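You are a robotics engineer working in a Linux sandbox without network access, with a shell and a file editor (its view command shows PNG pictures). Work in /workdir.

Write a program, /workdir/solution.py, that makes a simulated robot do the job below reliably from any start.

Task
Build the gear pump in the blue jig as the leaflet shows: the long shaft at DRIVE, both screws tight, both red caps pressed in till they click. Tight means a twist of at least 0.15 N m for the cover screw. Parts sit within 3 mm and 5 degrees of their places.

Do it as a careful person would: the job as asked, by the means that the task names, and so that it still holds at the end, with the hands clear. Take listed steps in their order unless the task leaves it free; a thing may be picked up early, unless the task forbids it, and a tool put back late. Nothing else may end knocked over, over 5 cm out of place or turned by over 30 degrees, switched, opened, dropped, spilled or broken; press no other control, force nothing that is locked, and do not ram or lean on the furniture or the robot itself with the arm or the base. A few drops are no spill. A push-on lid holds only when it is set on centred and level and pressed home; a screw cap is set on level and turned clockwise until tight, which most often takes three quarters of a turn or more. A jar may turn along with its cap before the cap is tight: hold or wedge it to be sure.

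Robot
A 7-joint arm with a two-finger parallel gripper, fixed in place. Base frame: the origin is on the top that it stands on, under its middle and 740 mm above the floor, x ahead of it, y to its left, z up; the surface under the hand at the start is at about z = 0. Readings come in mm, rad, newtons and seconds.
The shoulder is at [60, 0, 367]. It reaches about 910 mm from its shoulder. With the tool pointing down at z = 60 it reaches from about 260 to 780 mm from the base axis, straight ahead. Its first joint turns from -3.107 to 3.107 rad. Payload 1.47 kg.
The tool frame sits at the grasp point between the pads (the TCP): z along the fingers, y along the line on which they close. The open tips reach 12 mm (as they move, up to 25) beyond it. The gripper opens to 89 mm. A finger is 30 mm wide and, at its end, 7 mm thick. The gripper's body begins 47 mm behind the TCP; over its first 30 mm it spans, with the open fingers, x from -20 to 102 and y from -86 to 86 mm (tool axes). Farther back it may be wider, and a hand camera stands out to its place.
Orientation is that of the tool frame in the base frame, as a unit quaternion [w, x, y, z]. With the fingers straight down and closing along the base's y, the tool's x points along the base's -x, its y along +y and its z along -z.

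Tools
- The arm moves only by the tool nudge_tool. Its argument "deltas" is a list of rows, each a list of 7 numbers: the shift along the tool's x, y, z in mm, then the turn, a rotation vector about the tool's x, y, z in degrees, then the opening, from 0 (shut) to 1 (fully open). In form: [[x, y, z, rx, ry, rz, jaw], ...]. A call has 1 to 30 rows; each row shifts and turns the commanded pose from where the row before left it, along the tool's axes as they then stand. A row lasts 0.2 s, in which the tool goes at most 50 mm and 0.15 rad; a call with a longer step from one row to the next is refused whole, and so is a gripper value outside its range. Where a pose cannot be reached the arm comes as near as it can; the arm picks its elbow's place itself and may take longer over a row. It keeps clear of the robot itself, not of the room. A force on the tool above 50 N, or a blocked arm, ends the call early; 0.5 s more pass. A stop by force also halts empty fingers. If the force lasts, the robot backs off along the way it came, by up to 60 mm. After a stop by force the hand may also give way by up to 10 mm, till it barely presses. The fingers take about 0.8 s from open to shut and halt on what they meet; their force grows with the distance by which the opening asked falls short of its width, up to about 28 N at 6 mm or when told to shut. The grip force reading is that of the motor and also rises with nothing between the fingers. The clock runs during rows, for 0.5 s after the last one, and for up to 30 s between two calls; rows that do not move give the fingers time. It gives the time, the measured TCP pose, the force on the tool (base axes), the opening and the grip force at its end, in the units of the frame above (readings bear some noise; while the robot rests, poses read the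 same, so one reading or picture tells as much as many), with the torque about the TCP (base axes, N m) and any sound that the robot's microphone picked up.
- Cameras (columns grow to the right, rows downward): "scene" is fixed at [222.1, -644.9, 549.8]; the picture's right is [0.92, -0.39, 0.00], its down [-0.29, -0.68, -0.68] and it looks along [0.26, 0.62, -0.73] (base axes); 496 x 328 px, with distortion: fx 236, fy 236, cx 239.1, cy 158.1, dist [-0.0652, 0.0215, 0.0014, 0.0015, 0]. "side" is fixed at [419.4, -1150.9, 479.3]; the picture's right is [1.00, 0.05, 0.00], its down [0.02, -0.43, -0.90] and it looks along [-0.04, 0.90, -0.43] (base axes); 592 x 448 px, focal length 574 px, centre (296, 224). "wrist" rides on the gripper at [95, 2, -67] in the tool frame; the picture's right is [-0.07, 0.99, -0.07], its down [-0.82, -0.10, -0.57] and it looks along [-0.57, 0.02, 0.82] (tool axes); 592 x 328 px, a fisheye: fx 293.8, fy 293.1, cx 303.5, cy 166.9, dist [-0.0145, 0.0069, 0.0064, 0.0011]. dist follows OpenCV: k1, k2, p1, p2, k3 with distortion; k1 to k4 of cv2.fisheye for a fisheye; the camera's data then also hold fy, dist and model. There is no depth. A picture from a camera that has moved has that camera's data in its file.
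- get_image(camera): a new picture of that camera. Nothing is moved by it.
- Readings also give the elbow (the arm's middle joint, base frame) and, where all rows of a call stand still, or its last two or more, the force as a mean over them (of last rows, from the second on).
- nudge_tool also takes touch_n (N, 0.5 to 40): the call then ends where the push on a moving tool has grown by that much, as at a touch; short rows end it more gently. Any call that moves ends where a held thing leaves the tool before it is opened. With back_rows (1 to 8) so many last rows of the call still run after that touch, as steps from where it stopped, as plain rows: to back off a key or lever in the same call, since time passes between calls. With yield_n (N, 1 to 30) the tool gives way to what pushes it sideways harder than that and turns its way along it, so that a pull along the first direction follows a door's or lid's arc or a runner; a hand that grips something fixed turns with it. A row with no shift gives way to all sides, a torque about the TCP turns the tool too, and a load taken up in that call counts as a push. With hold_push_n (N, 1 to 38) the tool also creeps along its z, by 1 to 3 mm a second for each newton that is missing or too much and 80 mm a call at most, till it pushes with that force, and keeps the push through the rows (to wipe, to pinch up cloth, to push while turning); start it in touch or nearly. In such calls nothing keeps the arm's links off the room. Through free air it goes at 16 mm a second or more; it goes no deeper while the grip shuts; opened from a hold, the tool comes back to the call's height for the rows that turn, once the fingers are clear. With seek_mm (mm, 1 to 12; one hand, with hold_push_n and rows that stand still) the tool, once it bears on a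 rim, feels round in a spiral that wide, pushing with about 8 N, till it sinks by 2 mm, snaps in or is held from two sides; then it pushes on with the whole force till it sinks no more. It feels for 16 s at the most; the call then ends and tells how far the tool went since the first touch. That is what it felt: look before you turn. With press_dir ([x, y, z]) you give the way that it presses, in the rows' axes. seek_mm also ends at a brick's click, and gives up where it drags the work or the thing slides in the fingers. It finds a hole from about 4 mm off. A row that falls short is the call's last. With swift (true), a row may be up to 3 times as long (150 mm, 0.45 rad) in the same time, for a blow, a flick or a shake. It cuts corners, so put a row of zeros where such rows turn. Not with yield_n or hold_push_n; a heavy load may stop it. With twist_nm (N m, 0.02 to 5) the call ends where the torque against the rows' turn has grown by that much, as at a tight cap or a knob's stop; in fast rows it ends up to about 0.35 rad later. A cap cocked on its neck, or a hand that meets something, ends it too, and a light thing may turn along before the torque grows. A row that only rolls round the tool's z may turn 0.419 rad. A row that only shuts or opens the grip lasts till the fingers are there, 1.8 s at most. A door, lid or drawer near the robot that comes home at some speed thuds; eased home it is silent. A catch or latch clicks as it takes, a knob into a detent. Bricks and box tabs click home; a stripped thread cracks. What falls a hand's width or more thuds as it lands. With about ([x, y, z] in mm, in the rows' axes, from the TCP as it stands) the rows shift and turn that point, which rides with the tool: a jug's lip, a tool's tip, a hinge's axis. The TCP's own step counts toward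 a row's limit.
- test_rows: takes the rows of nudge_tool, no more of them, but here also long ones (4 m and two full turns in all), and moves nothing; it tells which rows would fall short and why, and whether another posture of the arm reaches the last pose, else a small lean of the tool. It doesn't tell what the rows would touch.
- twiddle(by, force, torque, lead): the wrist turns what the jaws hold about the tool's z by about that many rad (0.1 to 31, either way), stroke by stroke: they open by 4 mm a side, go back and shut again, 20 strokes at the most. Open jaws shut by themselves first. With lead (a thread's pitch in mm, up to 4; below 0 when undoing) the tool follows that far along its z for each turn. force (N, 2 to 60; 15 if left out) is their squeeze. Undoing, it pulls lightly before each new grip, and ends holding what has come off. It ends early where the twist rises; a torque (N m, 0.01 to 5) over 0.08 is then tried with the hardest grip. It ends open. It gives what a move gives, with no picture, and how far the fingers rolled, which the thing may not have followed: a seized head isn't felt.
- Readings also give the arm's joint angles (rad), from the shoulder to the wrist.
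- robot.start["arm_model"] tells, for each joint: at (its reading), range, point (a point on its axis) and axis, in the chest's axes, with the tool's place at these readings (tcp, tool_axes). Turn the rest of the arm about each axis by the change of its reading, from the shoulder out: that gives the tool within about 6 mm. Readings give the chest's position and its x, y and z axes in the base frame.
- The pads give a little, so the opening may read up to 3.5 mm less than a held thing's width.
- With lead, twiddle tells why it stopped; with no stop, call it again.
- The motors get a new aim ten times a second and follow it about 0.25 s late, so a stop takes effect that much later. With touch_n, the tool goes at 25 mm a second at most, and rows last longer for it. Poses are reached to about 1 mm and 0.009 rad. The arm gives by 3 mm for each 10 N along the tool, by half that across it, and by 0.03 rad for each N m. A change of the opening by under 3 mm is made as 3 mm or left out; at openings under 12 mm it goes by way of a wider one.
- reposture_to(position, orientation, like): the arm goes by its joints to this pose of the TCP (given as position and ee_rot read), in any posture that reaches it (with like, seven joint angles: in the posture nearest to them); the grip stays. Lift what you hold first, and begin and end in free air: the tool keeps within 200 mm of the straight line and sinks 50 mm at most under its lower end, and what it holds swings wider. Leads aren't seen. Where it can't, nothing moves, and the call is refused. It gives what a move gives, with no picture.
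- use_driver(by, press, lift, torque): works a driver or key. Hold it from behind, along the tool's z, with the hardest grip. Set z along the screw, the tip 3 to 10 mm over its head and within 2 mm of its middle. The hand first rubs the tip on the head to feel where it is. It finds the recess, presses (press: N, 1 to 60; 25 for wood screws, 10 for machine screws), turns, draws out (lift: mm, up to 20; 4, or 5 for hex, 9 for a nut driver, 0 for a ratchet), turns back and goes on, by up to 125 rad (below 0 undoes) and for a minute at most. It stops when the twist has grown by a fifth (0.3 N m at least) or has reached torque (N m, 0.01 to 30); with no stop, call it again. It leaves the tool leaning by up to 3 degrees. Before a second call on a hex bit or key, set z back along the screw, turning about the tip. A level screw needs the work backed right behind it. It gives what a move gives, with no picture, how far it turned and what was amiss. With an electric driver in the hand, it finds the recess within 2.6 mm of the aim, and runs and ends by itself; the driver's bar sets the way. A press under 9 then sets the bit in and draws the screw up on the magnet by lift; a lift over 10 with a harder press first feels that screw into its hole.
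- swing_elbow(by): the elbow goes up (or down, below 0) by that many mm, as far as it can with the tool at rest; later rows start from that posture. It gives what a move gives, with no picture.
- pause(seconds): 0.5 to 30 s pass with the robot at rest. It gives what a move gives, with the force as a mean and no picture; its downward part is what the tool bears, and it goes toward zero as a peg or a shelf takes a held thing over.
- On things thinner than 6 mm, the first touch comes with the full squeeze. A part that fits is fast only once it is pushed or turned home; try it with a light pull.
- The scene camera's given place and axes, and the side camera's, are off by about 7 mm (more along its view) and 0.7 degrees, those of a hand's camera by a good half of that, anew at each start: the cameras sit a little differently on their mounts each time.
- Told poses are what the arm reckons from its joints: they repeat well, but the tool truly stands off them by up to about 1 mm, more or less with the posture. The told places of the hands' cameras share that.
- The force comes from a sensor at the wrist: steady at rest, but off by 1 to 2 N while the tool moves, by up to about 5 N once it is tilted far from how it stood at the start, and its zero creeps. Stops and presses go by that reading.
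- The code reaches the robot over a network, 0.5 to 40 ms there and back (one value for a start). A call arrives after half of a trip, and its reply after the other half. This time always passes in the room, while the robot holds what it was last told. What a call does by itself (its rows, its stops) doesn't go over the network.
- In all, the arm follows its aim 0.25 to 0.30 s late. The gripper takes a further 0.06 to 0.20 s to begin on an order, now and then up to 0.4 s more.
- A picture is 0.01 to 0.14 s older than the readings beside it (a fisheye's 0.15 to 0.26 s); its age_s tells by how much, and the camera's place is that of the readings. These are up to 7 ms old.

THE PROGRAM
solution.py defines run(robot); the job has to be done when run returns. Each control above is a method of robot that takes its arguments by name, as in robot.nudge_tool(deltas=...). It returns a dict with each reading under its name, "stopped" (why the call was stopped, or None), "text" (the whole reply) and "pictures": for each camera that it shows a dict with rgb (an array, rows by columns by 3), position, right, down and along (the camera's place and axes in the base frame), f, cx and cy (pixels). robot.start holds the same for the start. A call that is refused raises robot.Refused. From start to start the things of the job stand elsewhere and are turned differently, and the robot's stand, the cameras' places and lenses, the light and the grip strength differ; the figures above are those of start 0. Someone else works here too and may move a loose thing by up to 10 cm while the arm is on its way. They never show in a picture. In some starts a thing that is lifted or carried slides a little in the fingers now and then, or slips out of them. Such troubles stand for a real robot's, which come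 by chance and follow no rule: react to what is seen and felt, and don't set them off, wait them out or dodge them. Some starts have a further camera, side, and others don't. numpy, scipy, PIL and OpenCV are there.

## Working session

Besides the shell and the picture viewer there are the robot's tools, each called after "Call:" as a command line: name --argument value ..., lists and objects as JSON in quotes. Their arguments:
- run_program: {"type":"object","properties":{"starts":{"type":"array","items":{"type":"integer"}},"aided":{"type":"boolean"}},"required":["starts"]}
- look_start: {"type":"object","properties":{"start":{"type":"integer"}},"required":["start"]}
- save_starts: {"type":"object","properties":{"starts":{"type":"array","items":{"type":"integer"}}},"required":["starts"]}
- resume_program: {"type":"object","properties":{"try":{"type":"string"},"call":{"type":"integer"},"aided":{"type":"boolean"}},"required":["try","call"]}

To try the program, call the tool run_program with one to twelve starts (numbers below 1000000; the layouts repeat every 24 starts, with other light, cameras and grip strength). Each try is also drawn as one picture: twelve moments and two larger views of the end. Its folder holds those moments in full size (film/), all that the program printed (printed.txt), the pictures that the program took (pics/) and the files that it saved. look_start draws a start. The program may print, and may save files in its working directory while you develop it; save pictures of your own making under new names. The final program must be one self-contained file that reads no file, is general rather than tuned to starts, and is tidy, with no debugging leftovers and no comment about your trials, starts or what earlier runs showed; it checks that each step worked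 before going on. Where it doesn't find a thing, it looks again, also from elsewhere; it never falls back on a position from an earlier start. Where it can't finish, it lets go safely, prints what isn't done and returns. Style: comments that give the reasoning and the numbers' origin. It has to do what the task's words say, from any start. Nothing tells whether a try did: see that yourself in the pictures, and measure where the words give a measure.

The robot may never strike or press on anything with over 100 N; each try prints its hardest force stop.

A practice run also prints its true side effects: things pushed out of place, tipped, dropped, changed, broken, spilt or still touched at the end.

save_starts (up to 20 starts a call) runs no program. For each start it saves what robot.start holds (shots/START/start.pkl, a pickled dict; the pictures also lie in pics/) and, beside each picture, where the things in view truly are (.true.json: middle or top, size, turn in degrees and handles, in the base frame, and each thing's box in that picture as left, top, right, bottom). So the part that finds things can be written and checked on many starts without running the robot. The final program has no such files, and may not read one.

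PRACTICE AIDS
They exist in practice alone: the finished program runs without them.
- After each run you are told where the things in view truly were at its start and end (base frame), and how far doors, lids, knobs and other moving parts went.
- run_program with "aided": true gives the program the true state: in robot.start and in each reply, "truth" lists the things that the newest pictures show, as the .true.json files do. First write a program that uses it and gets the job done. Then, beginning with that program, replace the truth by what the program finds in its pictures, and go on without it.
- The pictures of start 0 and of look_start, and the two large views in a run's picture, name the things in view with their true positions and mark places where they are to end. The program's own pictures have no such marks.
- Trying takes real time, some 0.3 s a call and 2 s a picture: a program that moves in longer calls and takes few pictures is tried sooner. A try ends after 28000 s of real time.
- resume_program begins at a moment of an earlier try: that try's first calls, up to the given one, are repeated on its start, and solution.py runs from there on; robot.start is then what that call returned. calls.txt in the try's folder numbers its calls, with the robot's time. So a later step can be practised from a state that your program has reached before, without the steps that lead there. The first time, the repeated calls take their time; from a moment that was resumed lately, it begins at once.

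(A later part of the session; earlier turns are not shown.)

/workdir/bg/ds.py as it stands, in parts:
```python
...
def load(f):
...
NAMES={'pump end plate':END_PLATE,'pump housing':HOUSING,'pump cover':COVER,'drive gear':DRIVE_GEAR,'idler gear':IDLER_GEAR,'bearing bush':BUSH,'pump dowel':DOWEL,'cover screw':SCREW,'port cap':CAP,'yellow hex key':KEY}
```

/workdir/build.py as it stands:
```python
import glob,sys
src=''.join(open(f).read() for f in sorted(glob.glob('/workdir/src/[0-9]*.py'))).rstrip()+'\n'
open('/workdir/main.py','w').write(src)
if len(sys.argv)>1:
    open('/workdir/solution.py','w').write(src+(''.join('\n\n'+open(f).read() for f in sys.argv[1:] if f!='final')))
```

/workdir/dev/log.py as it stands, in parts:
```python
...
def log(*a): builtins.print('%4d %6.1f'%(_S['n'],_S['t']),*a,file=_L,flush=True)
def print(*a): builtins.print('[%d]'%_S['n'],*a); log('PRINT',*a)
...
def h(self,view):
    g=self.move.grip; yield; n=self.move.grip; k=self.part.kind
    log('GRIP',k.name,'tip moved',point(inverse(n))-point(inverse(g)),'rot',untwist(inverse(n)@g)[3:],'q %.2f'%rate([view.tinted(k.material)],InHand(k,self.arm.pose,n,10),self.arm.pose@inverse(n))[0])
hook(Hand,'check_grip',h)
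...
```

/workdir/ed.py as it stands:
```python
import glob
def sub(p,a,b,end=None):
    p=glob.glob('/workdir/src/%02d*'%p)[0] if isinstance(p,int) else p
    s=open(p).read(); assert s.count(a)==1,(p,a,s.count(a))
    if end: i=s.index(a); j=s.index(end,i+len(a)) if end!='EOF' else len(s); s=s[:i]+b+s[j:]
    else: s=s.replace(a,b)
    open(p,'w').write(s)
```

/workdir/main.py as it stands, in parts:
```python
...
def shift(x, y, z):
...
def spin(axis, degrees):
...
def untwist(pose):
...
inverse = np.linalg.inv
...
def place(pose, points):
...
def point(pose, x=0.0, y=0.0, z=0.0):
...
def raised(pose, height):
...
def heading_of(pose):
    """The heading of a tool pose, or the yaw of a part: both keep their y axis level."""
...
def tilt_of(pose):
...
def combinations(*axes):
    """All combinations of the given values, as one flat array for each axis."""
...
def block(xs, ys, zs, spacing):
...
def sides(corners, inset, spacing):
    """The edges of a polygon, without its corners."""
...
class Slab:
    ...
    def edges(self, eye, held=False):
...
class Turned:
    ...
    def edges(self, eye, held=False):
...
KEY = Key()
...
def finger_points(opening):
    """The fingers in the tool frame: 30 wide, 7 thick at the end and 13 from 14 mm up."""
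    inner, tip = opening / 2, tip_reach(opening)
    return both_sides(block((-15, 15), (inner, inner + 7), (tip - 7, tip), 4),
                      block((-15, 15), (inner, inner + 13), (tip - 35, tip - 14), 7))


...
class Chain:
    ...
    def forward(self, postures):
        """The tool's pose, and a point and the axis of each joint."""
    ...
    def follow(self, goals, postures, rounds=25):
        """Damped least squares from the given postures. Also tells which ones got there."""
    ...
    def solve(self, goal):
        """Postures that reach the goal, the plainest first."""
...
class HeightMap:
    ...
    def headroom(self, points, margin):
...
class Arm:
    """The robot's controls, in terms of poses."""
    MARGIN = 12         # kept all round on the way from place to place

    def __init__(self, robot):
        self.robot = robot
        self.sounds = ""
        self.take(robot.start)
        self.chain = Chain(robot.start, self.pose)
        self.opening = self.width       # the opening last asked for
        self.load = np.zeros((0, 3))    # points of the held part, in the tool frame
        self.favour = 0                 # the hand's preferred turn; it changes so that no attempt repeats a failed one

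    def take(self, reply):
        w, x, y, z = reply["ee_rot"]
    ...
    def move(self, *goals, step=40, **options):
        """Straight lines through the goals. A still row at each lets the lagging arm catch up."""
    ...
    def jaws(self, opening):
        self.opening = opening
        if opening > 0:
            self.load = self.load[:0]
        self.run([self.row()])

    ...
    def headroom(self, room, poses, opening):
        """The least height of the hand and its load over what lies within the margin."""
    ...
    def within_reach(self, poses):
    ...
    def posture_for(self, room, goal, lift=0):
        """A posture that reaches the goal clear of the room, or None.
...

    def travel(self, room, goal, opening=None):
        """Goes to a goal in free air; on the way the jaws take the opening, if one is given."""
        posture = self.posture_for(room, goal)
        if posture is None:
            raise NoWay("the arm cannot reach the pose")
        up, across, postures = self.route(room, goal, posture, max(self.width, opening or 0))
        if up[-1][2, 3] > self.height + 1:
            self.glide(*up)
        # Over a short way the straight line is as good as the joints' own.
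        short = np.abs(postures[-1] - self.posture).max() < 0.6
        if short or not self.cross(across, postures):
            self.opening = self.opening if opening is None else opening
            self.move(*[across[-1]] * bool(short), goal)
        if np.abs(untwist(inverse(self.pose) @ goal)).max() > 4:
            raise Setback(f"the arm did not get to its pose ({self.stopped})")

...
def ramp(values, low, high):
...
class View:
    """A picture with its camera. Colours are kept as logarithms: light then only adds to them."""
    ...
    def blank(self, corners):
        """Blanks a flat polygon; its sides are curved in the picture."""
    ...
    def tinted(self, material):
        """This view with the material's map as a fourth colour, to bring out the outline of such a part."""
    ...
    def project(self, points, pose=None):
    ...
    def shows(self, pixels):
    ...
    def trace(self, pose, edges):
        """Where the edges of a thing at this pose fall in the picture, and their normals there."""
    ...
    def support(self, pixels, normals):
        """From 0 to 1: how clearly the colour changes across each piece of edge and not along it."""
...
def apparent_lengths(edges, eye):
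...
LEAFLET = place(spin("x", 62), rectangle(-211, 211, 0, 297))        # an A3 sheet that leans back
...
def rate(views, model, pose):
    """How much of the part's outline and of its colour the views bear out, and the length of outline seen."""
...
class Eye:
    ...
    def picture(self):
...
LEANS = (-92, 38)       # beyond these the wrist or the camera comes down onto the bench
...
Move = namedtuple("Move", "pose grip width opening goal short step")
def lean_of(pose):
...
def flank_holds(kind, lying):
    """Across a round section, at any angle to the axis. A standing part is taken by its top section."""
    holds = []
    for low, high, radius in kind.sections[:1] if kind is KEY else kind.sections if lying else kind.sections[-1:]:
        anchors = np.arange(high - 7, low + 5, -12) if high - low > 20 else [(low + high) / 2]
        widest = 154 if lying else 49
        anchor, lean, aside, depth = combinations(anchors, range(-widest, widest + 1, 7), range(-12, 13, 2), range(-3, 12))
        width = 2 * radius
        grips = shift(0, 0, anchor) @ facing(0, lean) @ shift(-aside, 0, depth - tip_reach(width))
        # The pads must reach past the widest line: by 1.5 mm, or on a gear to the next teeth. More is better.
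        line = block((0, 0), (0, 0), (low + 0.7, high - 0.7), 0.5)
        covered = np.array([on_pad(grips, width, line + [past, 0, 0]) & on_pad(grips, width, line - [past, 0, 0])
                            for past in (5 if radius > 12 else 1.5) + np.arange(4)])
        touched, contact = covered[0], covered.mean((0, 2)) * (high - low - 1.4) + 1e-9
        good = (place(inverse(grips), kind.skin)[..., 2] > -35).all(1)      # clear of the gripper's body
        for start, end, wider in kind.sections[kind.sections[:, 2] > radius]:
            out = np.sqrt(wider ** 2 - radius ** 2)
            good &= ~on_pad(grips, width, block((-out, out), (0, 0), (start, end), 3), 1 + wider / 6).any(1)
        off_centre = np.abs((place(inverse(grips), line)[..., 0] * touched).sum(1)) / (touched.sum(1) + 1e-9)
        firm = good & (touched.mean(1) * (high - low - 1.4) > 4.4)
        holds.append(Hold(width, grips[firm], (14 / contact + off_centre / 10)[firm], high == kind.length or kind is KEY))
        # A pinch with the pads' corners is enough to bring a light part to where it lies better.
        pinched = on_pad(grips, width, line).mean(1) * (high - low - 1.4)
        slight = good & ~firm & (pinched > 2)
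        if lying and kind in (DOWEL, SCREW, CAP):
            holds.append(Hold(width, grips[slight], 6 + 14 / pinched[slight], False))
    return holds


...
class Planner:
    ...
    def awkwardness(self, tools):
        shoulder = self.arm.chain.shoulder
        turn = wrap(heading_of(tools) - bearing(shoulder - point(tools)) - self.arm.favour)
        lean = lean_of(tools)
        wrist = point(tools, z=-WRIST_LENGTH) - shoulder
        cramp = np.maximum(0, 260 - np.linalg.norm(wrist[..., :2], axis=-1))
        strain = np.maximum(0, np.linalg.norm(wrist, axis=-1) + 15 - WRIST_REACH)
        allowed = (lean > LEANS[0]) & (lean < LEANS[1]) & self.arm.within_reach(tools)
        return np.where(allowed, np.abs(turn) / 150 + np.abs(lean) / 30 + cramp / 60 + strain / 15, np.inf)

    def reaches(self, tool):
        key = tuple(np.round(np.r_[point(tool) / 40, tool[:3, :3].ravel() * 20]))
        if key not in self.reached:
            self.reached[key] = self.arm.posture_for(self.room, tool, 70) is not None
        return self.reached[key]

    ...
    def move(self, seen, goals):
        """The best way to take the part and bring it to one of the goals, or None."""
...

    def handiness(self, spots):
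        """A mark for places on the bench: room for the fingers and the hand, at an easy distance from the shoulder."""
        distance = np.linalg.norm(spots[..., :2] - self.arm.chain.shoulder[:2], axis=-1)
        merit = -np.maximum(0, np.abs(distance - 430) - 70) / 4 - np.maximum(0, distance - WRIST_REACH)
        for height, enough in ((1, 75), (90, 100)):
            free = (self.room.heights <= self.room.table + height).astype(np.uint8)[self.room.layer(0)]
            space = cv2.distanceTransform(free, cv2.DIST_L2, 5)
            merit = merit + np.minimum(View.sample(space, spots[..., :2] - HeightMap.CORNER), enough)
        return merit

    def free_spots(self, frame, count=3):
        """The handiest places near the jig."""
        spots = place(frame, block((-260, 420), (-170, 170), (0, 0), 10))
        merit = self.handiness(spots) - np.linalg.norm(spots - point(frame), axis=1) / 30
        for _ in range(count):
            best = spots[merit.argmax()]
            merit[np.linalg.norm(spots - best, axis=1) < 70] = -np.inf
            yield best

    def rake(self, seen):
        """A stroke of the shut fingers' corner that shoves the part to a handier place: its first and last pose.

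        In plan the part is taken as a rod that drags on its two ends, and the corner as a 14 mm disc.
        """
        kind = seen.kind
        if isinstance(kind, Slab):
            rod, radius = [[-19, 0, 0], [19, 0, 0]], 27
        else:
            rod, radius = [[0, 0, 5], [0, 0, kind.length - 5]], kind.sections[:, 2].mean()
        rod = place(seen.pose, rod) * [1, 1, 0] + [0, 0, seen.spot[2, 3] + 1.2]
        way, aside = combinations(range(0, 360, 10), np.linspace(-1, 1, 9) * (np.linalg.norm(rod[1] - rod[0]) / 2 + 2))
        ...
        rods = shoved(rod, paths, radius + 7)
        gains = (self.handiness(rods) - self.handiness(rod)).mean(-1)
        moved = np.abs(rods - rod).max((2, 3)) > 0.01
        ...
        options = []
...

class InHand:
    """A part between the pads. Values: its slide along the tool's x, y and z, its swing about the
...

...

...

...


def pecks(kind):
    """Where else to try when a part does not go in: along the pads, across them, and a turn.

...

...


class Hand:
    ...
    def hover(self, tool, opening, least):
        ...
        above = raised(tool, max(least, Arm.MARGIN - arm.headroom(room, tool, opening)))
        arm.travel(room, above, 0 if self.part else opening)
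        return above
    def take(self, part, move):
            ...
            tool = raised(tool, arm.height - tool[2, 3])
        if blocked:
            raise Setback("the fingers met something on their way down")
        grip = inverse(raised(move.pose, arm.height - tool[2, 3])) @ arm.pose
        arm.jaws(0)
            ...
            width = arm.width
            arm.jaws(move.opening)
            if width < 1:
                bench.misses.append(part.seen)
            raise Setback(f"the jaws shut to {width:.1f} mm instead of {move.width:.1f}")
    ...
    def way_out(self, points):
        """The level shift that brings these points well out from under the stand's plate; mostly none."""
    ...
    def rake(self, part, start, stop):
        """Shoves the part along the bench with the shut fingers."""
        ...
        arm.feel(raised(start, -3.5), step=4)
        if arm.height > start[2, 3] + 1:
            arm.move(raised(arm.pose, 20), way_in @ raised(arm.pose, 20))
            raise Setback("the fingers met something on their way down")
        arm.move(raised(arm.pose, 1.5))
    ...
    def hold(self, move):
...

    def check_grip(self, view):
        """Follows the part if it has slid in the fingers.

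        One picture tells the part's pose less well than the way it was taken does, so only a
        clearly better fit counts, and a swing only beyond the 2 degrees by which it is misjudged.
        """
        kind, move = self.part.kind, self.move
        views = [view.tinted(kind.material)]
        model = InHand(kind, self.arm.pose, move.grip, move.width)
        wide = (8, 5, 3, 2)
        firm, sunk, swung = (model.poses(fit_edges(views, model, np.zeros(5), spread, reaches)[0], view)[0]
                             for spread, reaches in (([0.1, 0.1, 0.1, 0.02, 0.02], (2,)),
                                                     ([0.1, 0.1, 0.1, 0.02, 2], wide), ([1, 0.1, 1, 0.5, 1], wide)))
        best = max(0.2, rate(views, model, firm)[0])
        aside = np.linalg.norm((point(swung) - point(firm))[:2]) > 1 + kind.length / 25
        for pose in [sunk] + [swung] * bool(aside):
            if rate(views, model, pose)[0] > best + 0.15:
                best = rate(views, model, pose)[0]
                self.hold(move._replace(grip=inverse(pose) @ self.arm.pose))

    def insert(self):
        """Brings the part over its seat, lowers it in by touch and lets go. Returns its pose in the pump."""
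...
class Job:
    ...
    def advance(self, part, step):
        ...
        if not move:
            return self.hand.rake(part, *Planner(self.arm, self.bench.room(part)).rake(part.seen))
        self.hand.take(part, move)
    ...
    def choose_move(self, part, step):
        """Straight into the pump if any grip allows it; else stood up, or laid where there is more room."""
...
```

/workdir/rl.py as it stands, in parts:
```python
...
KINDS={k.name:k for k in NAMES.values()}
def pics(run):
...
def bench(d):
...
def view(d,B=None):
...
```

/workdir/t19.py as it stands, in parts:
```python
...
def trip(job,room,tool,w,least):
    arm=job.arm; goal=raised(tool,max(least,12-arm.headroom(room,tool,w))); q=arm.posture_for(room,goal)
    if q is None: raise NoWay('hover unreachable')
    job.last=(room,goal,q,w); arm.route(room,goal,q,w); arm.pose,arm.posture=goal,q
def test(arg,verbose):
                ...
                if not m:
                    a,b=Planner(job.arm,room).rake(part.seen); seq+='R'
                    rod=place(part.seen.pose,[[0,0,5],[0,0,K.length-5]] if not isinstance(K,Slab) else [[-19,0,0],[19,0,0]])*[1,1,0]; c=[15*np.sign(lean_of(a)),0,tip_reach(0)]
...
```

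```bash
cd /workdir && cat > e1.py <<'E'
from ed import sub
sub(3,'''    """The fingers in the tool frame: 30 wide, 7 thick at the end and 13 from 14 mm up."""''',
'''    """The fingers in the tool frame: 30 wide, 7 thick at the end and 13 farther up, first along a rib."""''')
sub(3,'''(tip - 7, tip), 4),
''','''(tip - 7, tip), 4),
                      block((-8, 8), (inner + 10, inner + 13), (tip - 8, tip - 8), 4),
''')
sub(3,'''    MARGIN = 12         # kept all round on the way from place to place
''','''    MARGIN = 12         # kept all round on the way from place to place
    LIFT = 70           # from where it works, the hand must be able to rise by so much
''')
sub(3,'''repeats a failed one
''','''repeats a failed one
        self.snags = []                 # poses at which a grip came to nothing
''')
sub(3,'''    def travel(self, room, goal, opening=None):
        """Goes to a goal in free air; on the way the jaws take the opening, if one is given."""
        posture = self.posture_for(room, goal)
''','''    def travel(self, room, goal, opening, like=None):
        """Goes to a goal in free air, in a posture like the given one. On the way the jaws take the opening."""
        posture = self.posture_for(room, goal) if like is None else self.chain.follow(goal, like)[0][0]
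''')
sub(3,'max(self.width, opening or 0)','max(self.width, opening)')
sub(3,'self.opening = self.opening if opening is None else opening\n            self.move(*','self.opening = opening\n            self.move(*')
sub(9,'''arm.travel(room, above, 0 if self.part else opening)''','''arm.travel(room, above, 0 if self.part else opening, like=arm.posture_for(room, tool, Arm.LIFT))''')
sub(8,'self.arm.posture_for(self.room, tool, 70)','self.arm.posture_for(self.room, tool, Arm.LIFT)')
sub(8,'''        allowed = (lean > LEANS[0]) & (lean < LEANS[1]) & self.arm.within_reach(tools)
        return np.where(allowed, np.abs(turn) / 150 + np.abs(lean) / 30 + cramp / 60 + strain / 15, np.inf)
''','''        # Within 25 mm and 30 degrees of a grip that failed, a pose is shunned; after two failures it is barred.
        snagged = sum((np.linalg.norm(point(tools) - point(snag), axis=-1) < 25)
                      * ramp((tools * snag)[..., :3, :3].sum((-2, -1)), 2.73, 2.95) for snag in self.arm.snags)
        allowed = (lean > LEANS[0]) & (lean < LEANS[1]) & (snagged < 1.5) & self.arm.within_reach(tools)
        costs = np.abs(turn) / 150 + np.abs(lean) / 30 + cramp / 60 + strain / 15 + 3 * snagged
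        return np.where(allowed, costs, np.inf)
''')
sub(9,'''        if blocked:
            raise''','''        if blocked:
            arm.snags.append(move.pose @ move.grip)
            raise''')
sub(9,'''            arm.jaws(move.opening)
            if width''','''            arm.jaws(move.opening)
            arm.snags.append(tool)
            if width''')
sub(9,'''        if arm.height > start[2, 3] + 1:
''','''        if arm.height > start[2, 3] + 1:
            arm.snags.append(start)
''')
# standing gears by the teeth
sub(8,'''A standing part is taken by its top section."""
    holds = []
    for low, high, radius in kind.sections[:1] if kind is KEY else kind.sections if lying else kind.sections[-1:]:
''','''A standing part is taken no lower than at its widest."""
    holds = []
    lowest = 0 if lying else kind.sections[:, 2].argmax()
    for low, high, radius in kind.sections[:1] if kind is KEY else kind.sections[lowest:]:
''')
# the bench's front edge
sub(8,'''    def handiness(self, spots):''','''    def handiness(self, spots, frame):''')
sub(8,'''        for height, enough in ((1, 75), (90, 100)):''','''        # The bench ends 225 mm before the jig, and round parts roll.
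        merit -= 3 * np.maximum(0, -130 - (spots - point(frame)) @ frame[:3, 1])
        for height, enough in ((1, 75), (90, 100)):''')
sub(8,'self.handiness(spots) - np','self.handiness(spots, frame) - np')
sub(8,'def rake(self, seen):','def rake(self, seen, frame):')
sub(8,'(self.handiness(rods) - self.handiness(rod))','(self.handiness(rods, frame) - self.handiness(rod, frame))')
sub(10,'.rake(part.seen))','.rake(part.seen, self.bench.top))')
sub('t19.py','.rake(part.seen)','.rake(part.seen,B.top)')
sub('t19.py','q=arm.posture_for(room,goal)\n','q=arm.posture_for(room,tool,70)\n    if q is None: q=arm.posture_for(room,goal)\n    else:\n        q,ok=arm.chain.follow(goal,q); q=q[0]\n        if not ok[0]: print("   hover short",untwist(inverse(arm.chain.forward(q)[0][0])@goal).round(1),q.round(2))\n')
E
python3 e1.py && python3 build.py && grep -n "travel(" src/*.py dev/*.py; cat > t34.py <<'E'
from rl import *
import warnings
for run in ('039_start22','039_start23'):
    D=pics(run)
    for n,d in D.items():
        if not d['bench']: continue
        P=dict(d['P'],rgb=cv2.imdecode(d['P']['png'],1)); v=View(P,d['mount'],(d['T'],d['w'])); B=bench(d); a=v.clear.mean()
        v.blank(place(B.leaflet, LEAFLET * 1.03 - [0, 4, 0]))
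        if v.clear.mean()<.45: print(run,n,d['tag'],'%.2f %.2f'%(a,v.clear.mean()),point(inverse(B.leaflet@spin('x',62)),*v.eye).round())
E
python3 t34.py
```

```text
src/03_robot.py:339:    def travel(self, room, goal, opening, like=None):
src/07_looking.py:44:                    self.arm.travel(room, poses[k], 0)
src/09_hand.py:48:        arm.travel(room, above, 0 if self.part else opening, like=arm.posture_for(room, tool, Arm.LIFT))
dev/collect.py:16:                try: arm.travel(room,T[k],0)
dev/collect.py:35:    arm.travel(HeightMap(x[2],STAND),jig@shift(0,0,110)@facing(bearing(arm.chain.shoulder-point(jig))-x[3]),0); arm.move(raised(arm.pose,x[2]+32-arm.height)); arm.feel(raised(arm.pose,-16)); zt=arm.tip_height
dev/x2.py:4:    a.travel(B.room(),raised(key@grip,40),40); a.settle(raised(key@grip,40)); a.feel(key@grip,5); a.jaws(0); rep('grip',tip)
039_start22 541 fit/advance/take/check_still_there/picture 0.88 0.00 [-196.   19.  124.]
039_start23 983 fit/advance/insert/picture 0.84 0.00 [ 17. 101. 112.]
```

```bash
cd /workdir && cat > e2.py <<'E'
from ed import sub
sub(4,'''        """Blanks a flat polygon; its sides are curved in the picture."""
        cv2.fillPoly(self.clear, [np.round(self.project(sides(corners, 0, 5)[:, :3])).astype(np.int32)], 0)
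''','''        """Blanks a flat polygon, as far as it lies ahead; its sides are curved in the picture."""
        rim = sides(corners, 0, 5)[:, :3]
        rim = rim[(rim - self.eye) @ self.pose[:3, 2] > 0]
        if len(rim):
            cv2.fillPoly(self.clear, [np.round(self.project(rim)).astype(np.int32)], 0)
''')
E
python3 e2.py && python3 build.py && python3 t34.py; cat > t35.py <<'E'
"""sink profile against the truth"""
from rl import *
np.set_printoptions(precision=1, suppress=True, linewidth=200)
out=[]
for run in sys.argv[1:]:
  for f in sorted(glob.glob('runs/'+run)):
    r=f[5:]
    try: D=pics(r)
    except Exception: continue
    for n,d in D.items():
        if not d['held'] or not d['truth']: continue
        K=KINDS[d['held'][0]]
        if K is KEY: continue
        m=Move(*d['held'][1]); pose=d['T']@inverse(m.grip); mid=point(pose,z=K.length/2)
        ts=[t for t in d['truth'] if NAMES.get(t['name']) is K and np.linalg.norm(np.array(t['centre'])-mid)<25]
        if not ts: continue
        t=ts[0]; H=spin('z',heading_of(d['T']))[:3,:3]; e=(np.array(t['centre'])-mid)@H
        tt=min(abs(t['tilt']-tilt_of(pose)),abs(180-t['tilt']-tilt_of(pose)))
        out.append((r,n,d,e,tt))
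        if np.abs(e).max()>1.9 or tt>2.5: print(r,n,K.name,d['tag'].split('/')[-2][:3],'l%.0f'%lean_of(d['T']),e,'tilt %.0f'%tt)
pickle.dump(out,open('v/held.pkl','wb')); print(len(out))
E
python3 t35.py '03[0-9]*'
```

```text
030_start1 453 idler gear ins l-0 [ 0.6 -0.1 -2.7] tilt 0
030_start12 313 housing ins l-0 [1.9 0.6 0.2] tilt 1
030_start12 355 drive gear ins l-1 [2.  0.1 0.4] tilt 1
030_start12 562 idler gear lay l-0 [ 2.2  0.9 -1.1] tilt 0
030_start12 716 idler gear lay l0 [1.8 1.9 0.4] tilt 0
030_start12 787 idler gear lay l-0 [0.9 2.1 1.3] tilt 1
030_start12 974 idler gear lay l0 [ 1.9  1.2 -1.2] tilt 0
030_start12 1337 idler gear lay l0 [ 2.   0.5 -0.3] tilt 1
030_start13 231 dowel ins l1 [-0.3 -0.6  2.4] tilt 0
030_start13 273 dowel ins l0 [-0.2  0.2  2.4] tilt 0
030_start2 321 dowel ins l-0 [-0.4  0.1  2.1] tilt 0
030_start4 242 dowel ins l-0 [-2.  -0.4  0.5] tilt 0
030_start4 837 idler gear lay l0 [-2.3  0.3  1. ] tilt 0
030_start4 935 idler gear lay l-0 [-1.9  0.3 -0.5] tilt 0
030_start4 1184 idler gear lay l-0 [-2.   1.4 -0.5] tilt 1
030_start5 1263 idler gear lay l-0 [ 0.7  0.2 -0.2] tilt 3
030_start7 429 idler gear lay l-28 [ 0.1  1.1 -4.7] tilt 1
030_start8 537 idler gear lay l-0 [-3.   0.1  3. ] tilt 14
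032_start25 228 dowel ins l-0 [-4.3 -0.4  0.6] tilt 55
032_start28 366 drive gear lay l2 [-0.4  0.7  1.1] tilt 4
032_start36 313 housing ins l-0 [-0.  -0.2 -6. ] tilt 1
039_start22 156 end plate ins l-0 [-0.4 -0.4  5.1] tilt 7
039_start23 268 dowel ins l-0 [ -0.    0.7 -11.9] tilt 1
039_start23 328 housing ins l0 [ 0.9  0.7 -5.6] tilt 1
573
```

```bash
cd /workdir && cat > t36.py <<'E'
from rl import *
np.set_printoptions(precision=2, suppress=True, linewidth=200)
data=pickle.load(open('v/held.pkl','rb'))
res=[]
for r,n,d,e,tt in data:
    K=KINDS[d['held'][0]]; m=Move(*d['held'][1]); pose=d['T']@inverse(m.grip); v=view(d).tinted(K.material)
    eye=point(inverse(pose),*v.eye); edges=K.edges(eye,held=True)
    sinks=np.arange(-1,16,0.5)
    s,x,y=combinations(sinks,(0,),np.arange(-1.5,1.6,.5))
    H=spin('z',heading_of(d['T']))
    poses=shift(*(np.c_[x,y,-s]@H[:3,:3].T).T)@pose
    px,nm=v.trace(poses,edges); w=apparent_lengths(edges,eye)*v.shows(px)
    sc=((w*v.support(px,nm)).sum(1)/(w.sum(1)+5)).reshape(len(sinks),-1).max(1)
    near=sc[sinks<=2.5].max(); far=sc[sinks>2.5].max(); k=sinks[sinks>2.5][sc[sinks>2.5].argmax()]
    res.append((far-near,r,n,K.name,'l%.0f'%lean_of(d['T']),e.round(1),'near %.2f far %.2f at %.1f'%(near,far,k)))
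res.sort(key=lambda x:-x[0])
for x in res[:25]: print('%.2f'%x[0],*x[1:])
print('...')
for x in res[25:]:
    if x[5][2]<-3: print('%.2f'%x[0],*x[1:])
E
python3 t36.py
```

```text
0.56 039_start23 328 housing l0 [ 0.9  0.7 -5.6] near 0.17 far 0.74 at 5.0
0.46 032_start36 313 housing l-0 [-0.  -0.2 -6. ] near 0.16 far 0.62 at 6.5
0.17 039_start23 268 dowel l-0 [ -0.    0.7 -11.9] near 0.33 far 0.50 at 14.0
0.13 032_start35 273 dowel l-0 [-0.3 -0.1  0.3] near 0.32 far 0.45 at 12.0
0.12 032_start35 226 dowel l-0 [ 0.3 -0.2  1. ] near 0.31 far 0.43 at 12.5
0.11 039_start19 231 dowel l0 [ 0.3  0.6 -0.4] near 0.33 far 0.45 at 15.0
0.10 032_start34 451 screw l-56 [-1.3  0.2  0.7] near 0.35 far 0.45 at 7.5
0.09 030_start10 585 screw l-63 [-1.  -0.6 -0.6] near 0.46 far 0.56 at 4.0
0.08 039_start25 245 dowel l-0 [-0.3 -1.  -0.7] near 0.30 far 0.38 at 15.0
0.05 032_start30 276 dowel l0 [-0.4  0.5 -0.9] near 0.32 far 0.37 at 13.5
0.05 039_start22 338 dowel l-0 [ 0.7  0.2 -0.4] near 0.40 far 0.45 at 14.5
0.05 039_start32 254 dowel l0 [-1.   0.8  0.2] near 0.40 far 0.45 at 11.5
0.05 039_start23 222 dowel l-0 [ 0.  -1.1  0. ] near 0.30 far 0.35 at 12.5
0.05 030_start7 429 idler gear l-28 [ 0.1  1.1 -4.7] near 0.53 far 0.58 at 4.0
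0.05 039_start32 298 dowel l0 [-0.3 -1.4  0.3] near 0.37 far 0.41 at 13.0
0.04 039_start15 270 dowel l0 [-0.3 -0.2 -0.4] near 0.40 far 0.44 at 15.5
0.04 030_start12 271 dowel l0 [1.6 0.9 0.3] near 0.40 far 0.44 at 13.0
0.04 030_start1 303 dowel l0 [0.8 0.1 0.1] near 0.35 far 0.38 at 15.5
0.04 030_start8 227 dowel l-0 [ 0.  -0.2  0.7] near 0.36 far 0.39 at 13.5
0.03 030_start4 366 drive gear l-77 [ 1.1  0.6 -0.3] near 0.36 far 0.40 at 3.0
0.03 030_start6 520 screw l-84 [-1.1  0.  -0. ] near 0.51 far 0.54 at 14.0
0.03 039_start14 582 screw l-49 [-0.5 -0.9 -1. ] near 0.84 far 0.87 at 7.5
0.03 032_start24 224 dowel l0 [ 0.1 -0.6 -0.1] near 0.38 far 0.41 at 15.0
0.03 032_start29 293 dowel l-0 [-0.9 -0.3 -0.2] near 0.44 far 0.46 at 15.0
0.03 032_start28 630 screw l-84 [-0.9 -0.6  0.3] near 0.51 far 0.54 at 15.5
...
```

```bash
cd /workdir && ./lg 039_start23 262 300; ./ev 039_start23 300 420; ./lg 039_start22 150 175
```

```text
 262 353.9 fit/advance/take/jaws [201.8 -20.4 38.6] F [0.7 1. -0.2] T 0.01 -0.02 -0.01 w 10.1 
 263 355.8 fit/advance/take [201.9 -20.6 65.2] F [0.5 -0.1 -0.3] T 0.00 0.01 0.00 w 10.1 
 264 357.0 fit/advance/insert/hover/travel/glide [201.7 -20.8 68.3] F [0.1 0.5 -0.4] T -0.06 0.02 -0.01 w 10.1 
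 265 358.6 fit/advance/insert/hover/travel/cross [32.2 16. 74.9] F [0.3 0. 0.1] T 0.01 0.05 -0.01 w 10.1 
 266 359.6 fit/advance/insert/hover/travel [32.1 14.9 74.7] F [0.3 -0.1 0.] T 0.04 0.05 -0.01 w 9.7 
 268 360.3 fit/advance/insert/picture PIC
 268 360.3 GRIP dowel tip moved [0. 0. 0.] rot [0. -0. 0.] q 0.37
 268 360.3 PUMP True [0.5 0.4 0.1 -0.3] slid [0.4 0.4] q 0.71
 269 361.4 fit/advance/L [33.5 15.9 74.8] F [-0.1 0.1 -0.1] T -0.01 -0.01 0.00 w 9.7 
 270 362.5 fit/advance/L/feel [32.9 16.1 71.9] F [-0.1 0. 0.3] T 0.02 -0.01 -0.01 w 9.7 stopped in row 2: the force on the tool changed by as much as 
 271 363.5 fit/advance/L/feel [32.9 16. 71.8] F [0.1 0.3 0.4] T 0.00 0.04 0.00 w 9.7 stopped in row 2: the force on the tool changed by as much as was
 272 364.6 fit/advance/L/press/ease [33. 16.3 70.9] F [1. -1.2 4.9] T -0.08 -0.06 -0.01 w 9.7 
 273 365.8 fit/advance/L/press/ease [32.5 15.8 69.3] F [1.4 -0.5 9.9] T -0.02 -0.01 0.00 w 9.7 
 274 367.0 fit/advance/L/press/ease [32.2 15.7 66.5] F [1.3 -0.7 12.1] T -0.02 -0.02 -0.01 w 9.7 
 275 368.1 fit/advance/L/press/ease [32. 16.1 64.8] F [0.6 -0.5 15.8] T -0.03 0.01 -0.01 w 9.7 
 276 369.3 fit/advance/L/press/ease [31.7 16.3 62.9] F [1.3 0. 15.5] T -0.04 -0.07 0.00 w 9.7 
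 277 370.5 fit/advance/L/press/ease [31.7 16.4 60.9] F [1.5 -0.2 16.1] T -0.02 -0.08 0.00 w 9.7 
 278 371.6 fit/advance/L/press/ease [31.7 16.4 60.4] F [-0.3 -0.6 18.5] T 0.00 0.01 0.00 w 9.7 
 279 372.8 fit/advance/L/press/ease [32.1 15.8 59.4] F [0.2 1.3 18.9] T -0.02 -0.01 0.00 w 9.7 
 280 374.0 fit/advance/L/press/ease [32. 16.5 58.4] F [-0.8 0.1 19.6] T -0.03 -0.02 0.00 w 9.7 
 281 375.1 fit/advance/L/press/ease [32. 16.5 58.4] F [-0.7 0.2 19.7] T -0.03 -0.01 0.00 w 9.7 
 282 376.3 fit/advance/L/press/ease [32.2 16.3 58.5] F [0. -0.2 0.5] T 0.01 0.00 0.00 w 9.7 
 283 377.7 fit/advance/L [31.4 15.5 60.3] F [1.5 0.6 -1.6] T 0.03 -0.07 -0.01 w 9.7 
 284 378.8 fit/advance/L/feel [31.8 15.4 58.7] F [0.5 0.4 0.1] T 0.03 -0.02 -0.01 w 9.7 stopped in row 3: the force on the tool changed by as much as 
 285 379.9 fit/advance/L/press/ease [31.6 15.4 58.7] F [0.2 0.9 7.9] T 0.04 0.03 0.00 w 9.7 
 286 381.1 fit/advance/L/press/ease [31.9 15.4 58.4] F [0.3 -0.1 15.8] T 0.00 -0.01 -0.01 w 9.7 
 287 382.3 fit/advance/L/press/ease [31.8 15.6 58.2] F [0.3 -1. 19.5] T -0.04 -0.04 -0.02 w 9.7 
 288 383.4 fit/advance/L/press/ease [31.6 15.6 58.2] F [0. 0. 0.5] T -0.03 -0.02 -0.01 w 9.7 
 289 384.8 fit/advance/L [33. 15.9 59.3] F [-1.8 2.3 -1.5] T 0.05 0.11 0.00 w 9.7 
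 290 385.9 fit/advance/L/feel [33.7 16.2 58.8] F [-1.9 2.8 1.] T 0.05 0.05 -0.04 w 9.7 stopped in row 3: the force on the tool changed by as much as w
 291 387.0 fit/advance/L/press/ease [33.2 16.1 58.7] F [0. -0.4 8.1] T -0.03 0.04 -0.01 w 9.7 
 292 388.2 fit/advance/L/press/ease [33.8 16.5 58.6] F [-0.2 0.1 15.2] T -0.06 0.04 0.00 w 9.7 
 293 389.4 fit/advance/L/press/ease [34.1 16.3 57.7] F [0.4 0. 19.4] T -0.11 -0.01 -0.01 w 9.7 
 294 390.5 fit/advance/L/press/ease [34. 16.4 57.6] F [0.3 0. 19.4] T -0.11 -0.01 -0.01 w 9.7 
 295 391.7 fit/advance/L/press/ease [32.9 16.1 57.7] F [1.7 0.8 2.] T -0.03 0.04 -0.01 w 9.7 
 295 391.7 LOWERED dowel calls 27 off [0. -0.4 -8.9 0.1 -0.8 0.1]
 296 393.2 fit/advance/insert/let_go/jaws [32.2 16.3 56.8] F [0. 0.3 0.1] T -0.04 0.01 -0.01 w 17.7 
 297 394.7 fit/advance/insert/let_go [32. 16.2 101.7] F [0.4 0. -0.3] T 0.01 0.06 -0.01 w 17.7 
 298 396.2 fit/secure/tamp/hover/travel [33.3 16.4 89.8] F [0.2 0.1 0.] T 0.00 0.04 -0.01 w 0.0 
 299 398.4 fit/secure/tamp/feel [33.1 16.5 70.7] F [0.2 -0.2 0.8] T 0.02 0.06 -0.01 w 0.0 stopped in row 8: the force on the tool changed by as much a
 300 399.6 fit/secure/tamp/press/ease [33.3 16.6 70.6] F [0.1 0.7 7.4] T -0.05 0.08 0.00 w 0.0 
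 305 405.2 TAMP dowel 0.0
 309 408.5 PUMP True [-0.4 0.3 -0.6 -0.2] slid [-0.4 0.3] q 0.85
 317 420.8 RECOGNISE 2 views 0s housing [-129.2 -38.7 -1.] T0 ev14.7
 317 420.8 MOVE housing 0s seat=(0, 0, 18) pick h-156 l0 place h180 l0 w54.0 open64.0 short-0.0 [-0. 0. 8.1] [-0.4 0.3 18.]
 328 436.1 GRIP housing tip moved [-0.2 0.5 4.9] rot [0. -0.5 0.] q 0.74
 343 453.1 LOWERED housing calls 15 off [-0.4 0. 0. -0.1 0. -0.4]
 348 461.3 TAMP housing 0.1
 351 463.9 PUMP True [-0.8 0.5 -0.5 0.1] slid [-0.7 0.5] q 0.79
 359 472.3 RECOGNISE 2 views 3s drive gear [128.1 -195.9 23.8] T-0 ev6.4
 359 472.3 MOVE drive gear 0s seat=(-12.5, 0, 6) pick h164 l-0 place h-150 l0 w12.0 open22.0 short-0.0 [-0. 0. -9.1] [-13.3 0.5 6.]
 372 492.0 GRIP drive gear tip moved [0. 0. 0.] rot [-0. 0. -0.] q 0.40
 372 492.0 PUMP True [-0.8 0.2 -0.1 -0.2] slid [-0.7 0.2] q 0.71
 382 504.7 LOWERED drive gear calls 10 off [-0.2 -0.7 -0.4 0.4 -0.1 -0.2]
 388 513.6 TAMP drive gear 0.1
 391 516.3 PUMP True [-1. -0.2 -0.4 0.2] slid [-1. -0.2] q 0.79
 399 524.5 RECOGNISE 2 views 2s idler gear [243.6 -162.9 10.8] T-0 ev7.8
 399 524.5 MOVE idler gear 0s seat=(12.5, 0, 6) pick h171 l-0 place h-165 l0 w12.0 open22.0 short-0.0 [-0. 0. 16.9] [11.5 -0.2 6.]
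 411 540.2 GRIP idler gear tip moved [0. 0. 0.] rot [0. 0. 0.] q 0.49
 411 540.2 PUMP True [-1. -0.3 0. 0.2] slid [-1. -0.3] q 0.82
 150 238.2 fit/advance/take/feel [-40.1 -80.4 23.7] F [0.1 -0.2 -0.1] T 0.04 0.02 -0.02 w 61.6 
 151 239.9 fit/advance/take/jaws [-40. -81.4 23.8] F [0.2 -0.8 0.4] T 0.15 0.02 -0.01 w 55.3 
 152 241.7 fit/advance/take [-40.1 -80.9 44.3] F [0. -0.5 -2.1] T 0.09 0.00 -0.01 w 55.3 
 153 242.9 fit/advance/insert/hover/travel/glide [-39.8 -81.2 60.6] F [0.1 -0.6 -2.3] T 0.10 0.01 -0.02 w 55.3 
 154 244.6 fit/advance/insert/hover/travel [-1. 0.9 55.1] F [0.3 -0.6 -2.2] T 0.11 0.04 -0.01 w 55.3 
 156 245.4 fit/advance/insert/picture PIC
 156 245.4 GRIP end plate tip moved [0.4 1. -4.3] rot [0. 0. -0.] q 0.46
 157 246.5 fit/advance/L [-0.7 0.6 55.6] F [0.2 -0.4 -2.2] T 0.06 0.04 -0.02 w 55.3 
 158 247.9 fit/advance/L/feel [-0.2 2. 42.4] F [0.4 -0.4 -2.] T 0.07 0.06 -0.01 w 55.3 
 159 248.8 fit/advance/L/settle [-0.8 1. 41.8] F [0.3 -0.4 -2.3] T 0.07 0.05 -0.01 w 55.3 
 160 250.5 fit/advance/L/feel [-0.4 1.2 32.9] F [0.3 -0.4 -1.9] T 0.06 0.04 -0.01 w 55.3 stopped in row 6: the force on the tool changed by as much as
 161 251.7 fit/advance/L/press/ease [-0.7 0.8 32.] F [1. -0.7 2.5] T -0.12 -0.06 0.04 w 55.3 
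 162 252.9 fit/advance/L/press/ease [-0.5 0.8 31.9] F [0.1 -1.9 8.9] T -0.11 0.04 0.03 w 55.3 
 163 254.0 fit/advance/L/press/ease [0.5 0.6 31.8] F [-1.6 0.5 -1.8] T 0.10 0.06 -0.02 w 55.3 
 163 254.0 LOWERED end plate calls 7 off [1.2 0.7 -2.4 0.2 -0.6 0.4]
 164 255.0 fit/advance/insert/let_go/jaws [1.9 0.9 32.3] F [0.3 -0.6 0.1] T 0.10 0.03 -0.02 w 60.8 
 165 256.6 fit/advance/insert/let_go [1.2 -0.1 76.5] F [0.2 -0.5 -0.2] T 0.08 0.03 -0.01 w 60.8 
 166 258.6 fit/secure/tamp/hover/travel/cross [-0. 0.5 62.] F [0.2 -0.5 -0.1] T 0.09 0.03 -0.02 w 60.8 
 167 259.6 fit/secure/tamp/hover/travel [0.4 -0.9 62.] F [0.1 -0.5 -0.2] T 0.08 0.02 -0.02 w 0.0 
 168 261.8 fit/secure/tamp/feel [-0.7 0.3 42.4] F [0. -0.3 0.8] T 0.09 0.04 -0.02 w 0.0 stopped in row 8: the force on the tool changed by as much as 
 169 263.0 fit/secure/tamp/press/ease [-0.7 0.3 42.4] F [0.1 1.1 7.5] T 0.10 0.10 -0.04 w 0.0 
 170 264.1 fit/secure/tamp/press/ease [-0.8 0.2 42.4] F [0. -0.4 0.5] T 0.08 0.03 -0.02 w 0.0 
 171 265.1 fit/secure/tamp [-0.1 0.4 62.1] F [0. -0.6 -0.2] T 0.10 0.01 -0.01 w 0.0 
 171 265.1 TAMP end plate 0.2
 172 267.3 fit/secure/inspect/look/travel/cross [-27.8 -42.4 92.1] F [0.7 -0.9 -0.5] T 0.16 0.09 0.03 w 0.0 
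 173 268.3 fit/secure/inspect/look/travel [-28.7 -42.3 90.8] F [0.8 -0.6 -0.7] T 0.11 0.10 0.02 w 0.0 
 175 269.0 fit/secure/inspect/look/picture PIC
 175 269.0 PUMP True [0.1 -0.8 -1.7 -0.1] slid [0.1 -0.7] q 0.84
```

```bash
cd /workdir && cat > e3.py <<'E'
from ed import sub
sub(9,'class InHand:','',end='def pecks(kind):')
sub(9,'    def check_grip(self, view):','''    def check_grip(self, view):
        """Follows the part if it has sunk in the fingers.

        One picture tells its height less well than the way it was taken does, so only a clearly
        better fit counts, and only beyond the 2.5 mm by which the picture may misjudge it.
        """
        kind, tool = self.part.kind, self.arm.pose
        view, pose = view.tinted(kind.material), tool @ inverse(self.move.grip)
        eye = point(inverse(pose), *view.eye)
        edges = kind.edges(eye, held=True)
        sunk, aside = combinations(np.arange(-1, 16, 0.5), np.arange(-1.5, 2, 0.5))
        pixels, normals = view.trace(shift(*tool[:2, 1, None] * aside, -sunk) @ pose, edges)
        lengths = apparent_lengths(edges, eye) * view.shows(pixels)
        scores = (lengths * view.support(pixels, normals)).sum(1) / (lengths.sum(1) + 5)
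        if scores.max() > scores[sunk <= 2.5].max() + 0.2:
            self.hold(self.move._replace(grip=inverse(raised(pose, -sunk[scores.argmax()])) @ tool))

''',end='    def insert(self):')
sub('dev/log.py',""",'rot',untwist(inverse(n)@g)[3:],'q %.2f'%rate([view.tinted(k.material)],InHand(k,self.arm.pose,n,10),self.arm.pose@inverse(n))[0])""",") if n is not g else 0")
E
python3 e3.py && python3 build.py && ls shots | tr '\n' ' ' && time ./par t19.py 039_start17 039_start25 039_start14 039_start23 0 1 2 4 5 6 7 8 9 10 11 12 13 15 16 18 19 20 22
```

```text
0 1 10 1000 1001 11 12 13 14 15 16 17 18 19 2 20 22 23 24 25 26 27 28 29 30 31 4 48 5 51 6 7 8 9 039_start17 10s bush T0[-299  -43] a9 !!hover unreachable
039_start14 8s screw T85[395  12] a-60 RLS
0 4s 
2 16s 
5 8s 
7 5s 
9 7s idler gear T54[ 317 -118] a45 LUS
11 5s 
13 6s 
16 7s 
19 6s 
22 7s cap T90[119   0] a-40 LPS
039_start25 12s cap T90[139  29] a157 LPS
039_start23 7s 
1 9s cap T90[140  29] a158 LPS
4 20s 
6 7s 
8 22s cap T90[115  51] a-26 LPS
10 7s 
12 8s screw T86[355  28] a9 RLS
15 6s 
18 18s 
20 6s 
real	2m0.910s
user	3m27.745s
sys	0m1.094s
```

```bash
cd /workdir && cat > t37.py <<'E'
from t19 import *
np.set_printoptions(precision=2, suppress=True, linewidth=200)
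job,part,step=test('039_start17',2); B=job.bench; arm=job.arm
m=job.choose_move(part,step); a=m.pose@m.grip; K=part.kind
wo=job.hand.way_out(np.vstack([place(a,finger_points(m.opening)),place(m.pose,K.skin)])); print('wo',point(wo),'tool',point(a),lean_of(a),heading_of(a))
room=B.room()
for T in (a,wo@a,raised(wo@a,70),raised(wo@a,120)):
    print(arm.posture_for(room,T,70),arm.posture_for(room,T),arm.chain.solve(T)[:2],arm.headroom(room,T,m.opening))
print(arm.chain.low,arm.chain.high)
E
python3 t37.py
```

```text
   end plate T0 seat=(0, 0) pick h144 l0 r0.00 place h180 l0 w54 open64 short-0 
   bush T0 seat=(-12.5, 0) pick h162 l0 r0.00 place h-177 l0 w18 open28 short9 
wo [0. 0. 0.] tool [ 204.86 -134.21   24.05] 0.00012944617965407555 -237.41393537899307
None None [] -30.94559418123154
None None [] -30.94559418123154
None None [] 39.05440581876846
None None [] 89.05440581876849
[-3.05 -2.02 -3.05 -0.05 -3.05 -1.66 -3.05] [3.05 2.06 3.05 3.16 3.05 3.11 3.05]
```

```bash
cd /workdir && cat > e4.py <<'E'
from ed import sub
sub(8,'''    def reaches(self, tool):
''','''    def reaches(self, tool, roughly=False):
        """Whether the arm can work there. To save time a no also holds for poses close by, and roughly so does a yes."""
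''')
sub(8,'if key not in self.reached:','if key not in self.reached or (self.reached[key] and not roughly):')
sub(8,'''self.reaches(pose @ grip):
                placing = self.placing(grip, width, goals)
                if placing:
                    return Move(pose, grip, width, opening, *placing, goals.step)
                hopeless.add(number)
''','''self.reaches(pose @ grip, roughly=True):
                placing = self.placing(grip, width, goals)
                if not placing:
                    hopeless.add(number)
                elif self.reaches(pose @ grip):
                    return Move(pose, grip, width, opening, *placing, goals.step)
''')
E
python3 e4.py && python3 build.py && time ./par t19.py 039_start17 039_start25 17:1 17:2 14:1 14:2 23:1 23:2 1:1 1:2 8:1 8:2 11:1 11:2; grep -h "above 50\|stopped in.*force on the tool was\| N, " runs/039*/log.txt | head -5; grep -n "ease" runs/039_start32/log.txt | awk 'length>170' | head -3
```

```text
039_start17 11s 
17:1 9s 
14:1 5s 
23:1 12s cap T90[ 87 158] a85 LPS; cap T180[188  26] a-121 LLS
1:1 7s idler gear T90[292 -56] a-146 LUS
8:1 8s cap T180[111  17] a-66 LPS
11:1 7s 
039_start25 13s cap T90[139  29] a157 LPS
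17:2 8s 
14:2 10s screw T86[383  53] a70 RR!!the fingers can neithe
23:2 11s cap T90[120 106] a-2 LPS; cap T180[158  10] a-95 LLS
1:2 9s idler gear T90[266 -58] a42 R!!the fingers can neithe
8:2 21s 
11:2 6s 
252: 230  329.5    fit/secure/tamp/press/ease [12.  -0.9 42.3] F [-0.3 -0.2  1.2] T 0.06 0.05 0.00 w 0.0 stopped in row 3: the force on the tool passed its limit at 50 N (the readings are from after the stop); the commanded pose is now the measured one
real	1m18.954s
user	2m17.429s
sys	0m0.708s
```

```bash
cd /workdir && ./lg 039_start32 220 232; python3 t19.py 14:2 | tail -9; python3 t19.py 1:2 | grep -A1 RAKE
```

```text
 220 316.4 fit/advance/L/press/ease [11.1 -0.6 43.8] F [1.1 0.9 12.1] T 0.02 0.00 0.00 w 18.0 
 221 317.5 fit/advance/L/press/ease [11.1 -0.7 43.8] F [0.1 -0.3 0.2] T 0.04 0.06 0.03 w 18.0 
 221 317.5 LOWERED bush calls 11 off [-1. 0.1 0.2 0.7 -0.3 -0.2]
 222 319.0 fit/advance/insert/let_go/jaws [11.5 0.1 43.7] F [0.2 -0.2 0.2] T 0.03 0.02 0.01 w 24.8 
 223 320.5 fit/advance/insert/let_go [11. 0.2 88.7] F [0.3 -0.4 -0.1] T 0.05 0.06 -0.01 w 24.8 
 224 322.0 fit/secure/tamp/hover/travel [12.9 -0.9 62.2] F [0.1 -0.3 -0.1] T 0.03 0.03 0.00 w 0.0 
 225 323.8 fit/secure/tamp/feel [12.6 -0.9 50.4] F [0.2 -0.2 0.9] T 0.04 0.04 0.00 w 0.0 stopped in row 6: the force on the tool changed by as much as
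 226 324.9 fit/secure/tamp/press/ease [12.7 -1. 50.2] F [-0.2 -0.4 8.4] T 0.05 0.06 0.00 w 0.0 
 227 326.0 fit/secure/tamp/press/ease [12.7 -1. 49.9] F [0.9 -0.2 15.] T 0.07 0.01 0.00 w 0.0 
 228 327.2 fit/secure/tamp/press/ease [12.5 -0.8 47.2] F [1.4 -2.4 16.3] T 0.01 0.00 0.02 w 0.0 
 229 328.3 fit/secure/tamp/press/ease [12.5 -0.7 44.7] F [2.2 -2. 15.9] T 0.02 -0.03 0.01 w 0.0 
 230 329.5 fit/secure/tamp/press/ease [12. -0.9 42.3] F [-0.3 -0.2 1.2] T 0.06 0.05 0.00 w 0.0 stopped in row 3: the force on the tool passed its limi
 231 330.4 fit/secure/tamp [13.3 -0.3 62.] F [0.2 -0.4 0.4] T 0.06 0.03 0.00 w 0.0 
 231 330.4 TAMP bush 0.1
 232 332.2 fit/secure/inspect/look/travel [-50. -11.9 95.4] F [0.1 0.1 0.2] T -0.02 0.03 0.00 w 0.0 
   cover T0 seat=(0, 0) pick h154 l0 r0.00 place h-180 l0 w54 open64 short-0 
   screw T86 seat=None pick h-152 l-21 r-0.00 place h-122 l-21 w48 open55 short-0 [ -20 -117]
   screw T86 seat=(33, -16) pick h148 l1 r0.00 place h-80 l-84 w13 open23 short8 
   RAKE screw h-161 l-40 [355.  31.] [385.  42.] [377.  35.] [390.  70.] [398.  33.] [393.  71.]
   RAKE screw h-126 l-55 [384.  29.] [393.  40.] [398.  33.] [393.  71.] [408.  36.] [395.  71.]
   cap T0 seat=(0, 17.4) pick h-169 l0 r0.00 place h-125 l0 w16 open26 short2 
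   cap T180 seat=None pick h102 l-54 r-0.00 place h-29 l6 w16 open23 short-0 [  -8 -126]
   cap T90 seat=(0, -17.4) pick h156 l-1 r0.00 place h-90 l-91 w16 open26 short1 
14:2 11s screw T86[383  53] a70 RR!!the fingers can neithe
   RAKE idler gear h174 l-12 [289. -82.] [266. -69.] [254. -69.] [277. -48.] [248. -61.] [274. -44.]
   cover T0 seat=(0, 0) pick h-124 l0 r0.00 place h-180 l0 w54 open64 short-0 
```

```bash
cd /workdir && ls runs/039_start32; grep -rih "hardest" runs/03[2-9]*/*.txt | head; grep -c "passed its limit" runs/03[29]*/log.txt | grep -v ":0"; sed -n 228,232p runs/039_start32/calls.txt | cut -c1-400
```

```text
calls.txt
film
film.png
log.txt
pics
pics.pkl
printed.txt
solution.py
start.pkl
runs/032_start36/log.txt:1
runs/039_start32/log.txt:1
228 333.0 s nudge_tool
229 333.0 s get_image
230 335.0 s reposture_to
231 335.9 s nudge_tool
232 336.7 s nudge_tool
```

```bash
cd /workdir && python3 build.py dev/log.py && rm -rf v/src_bak5 && cp -r src v/src_bak5 && df -h /workdir | tail -1
```

```text
/dev/vda        252G  4.7G   77G   6% /
```

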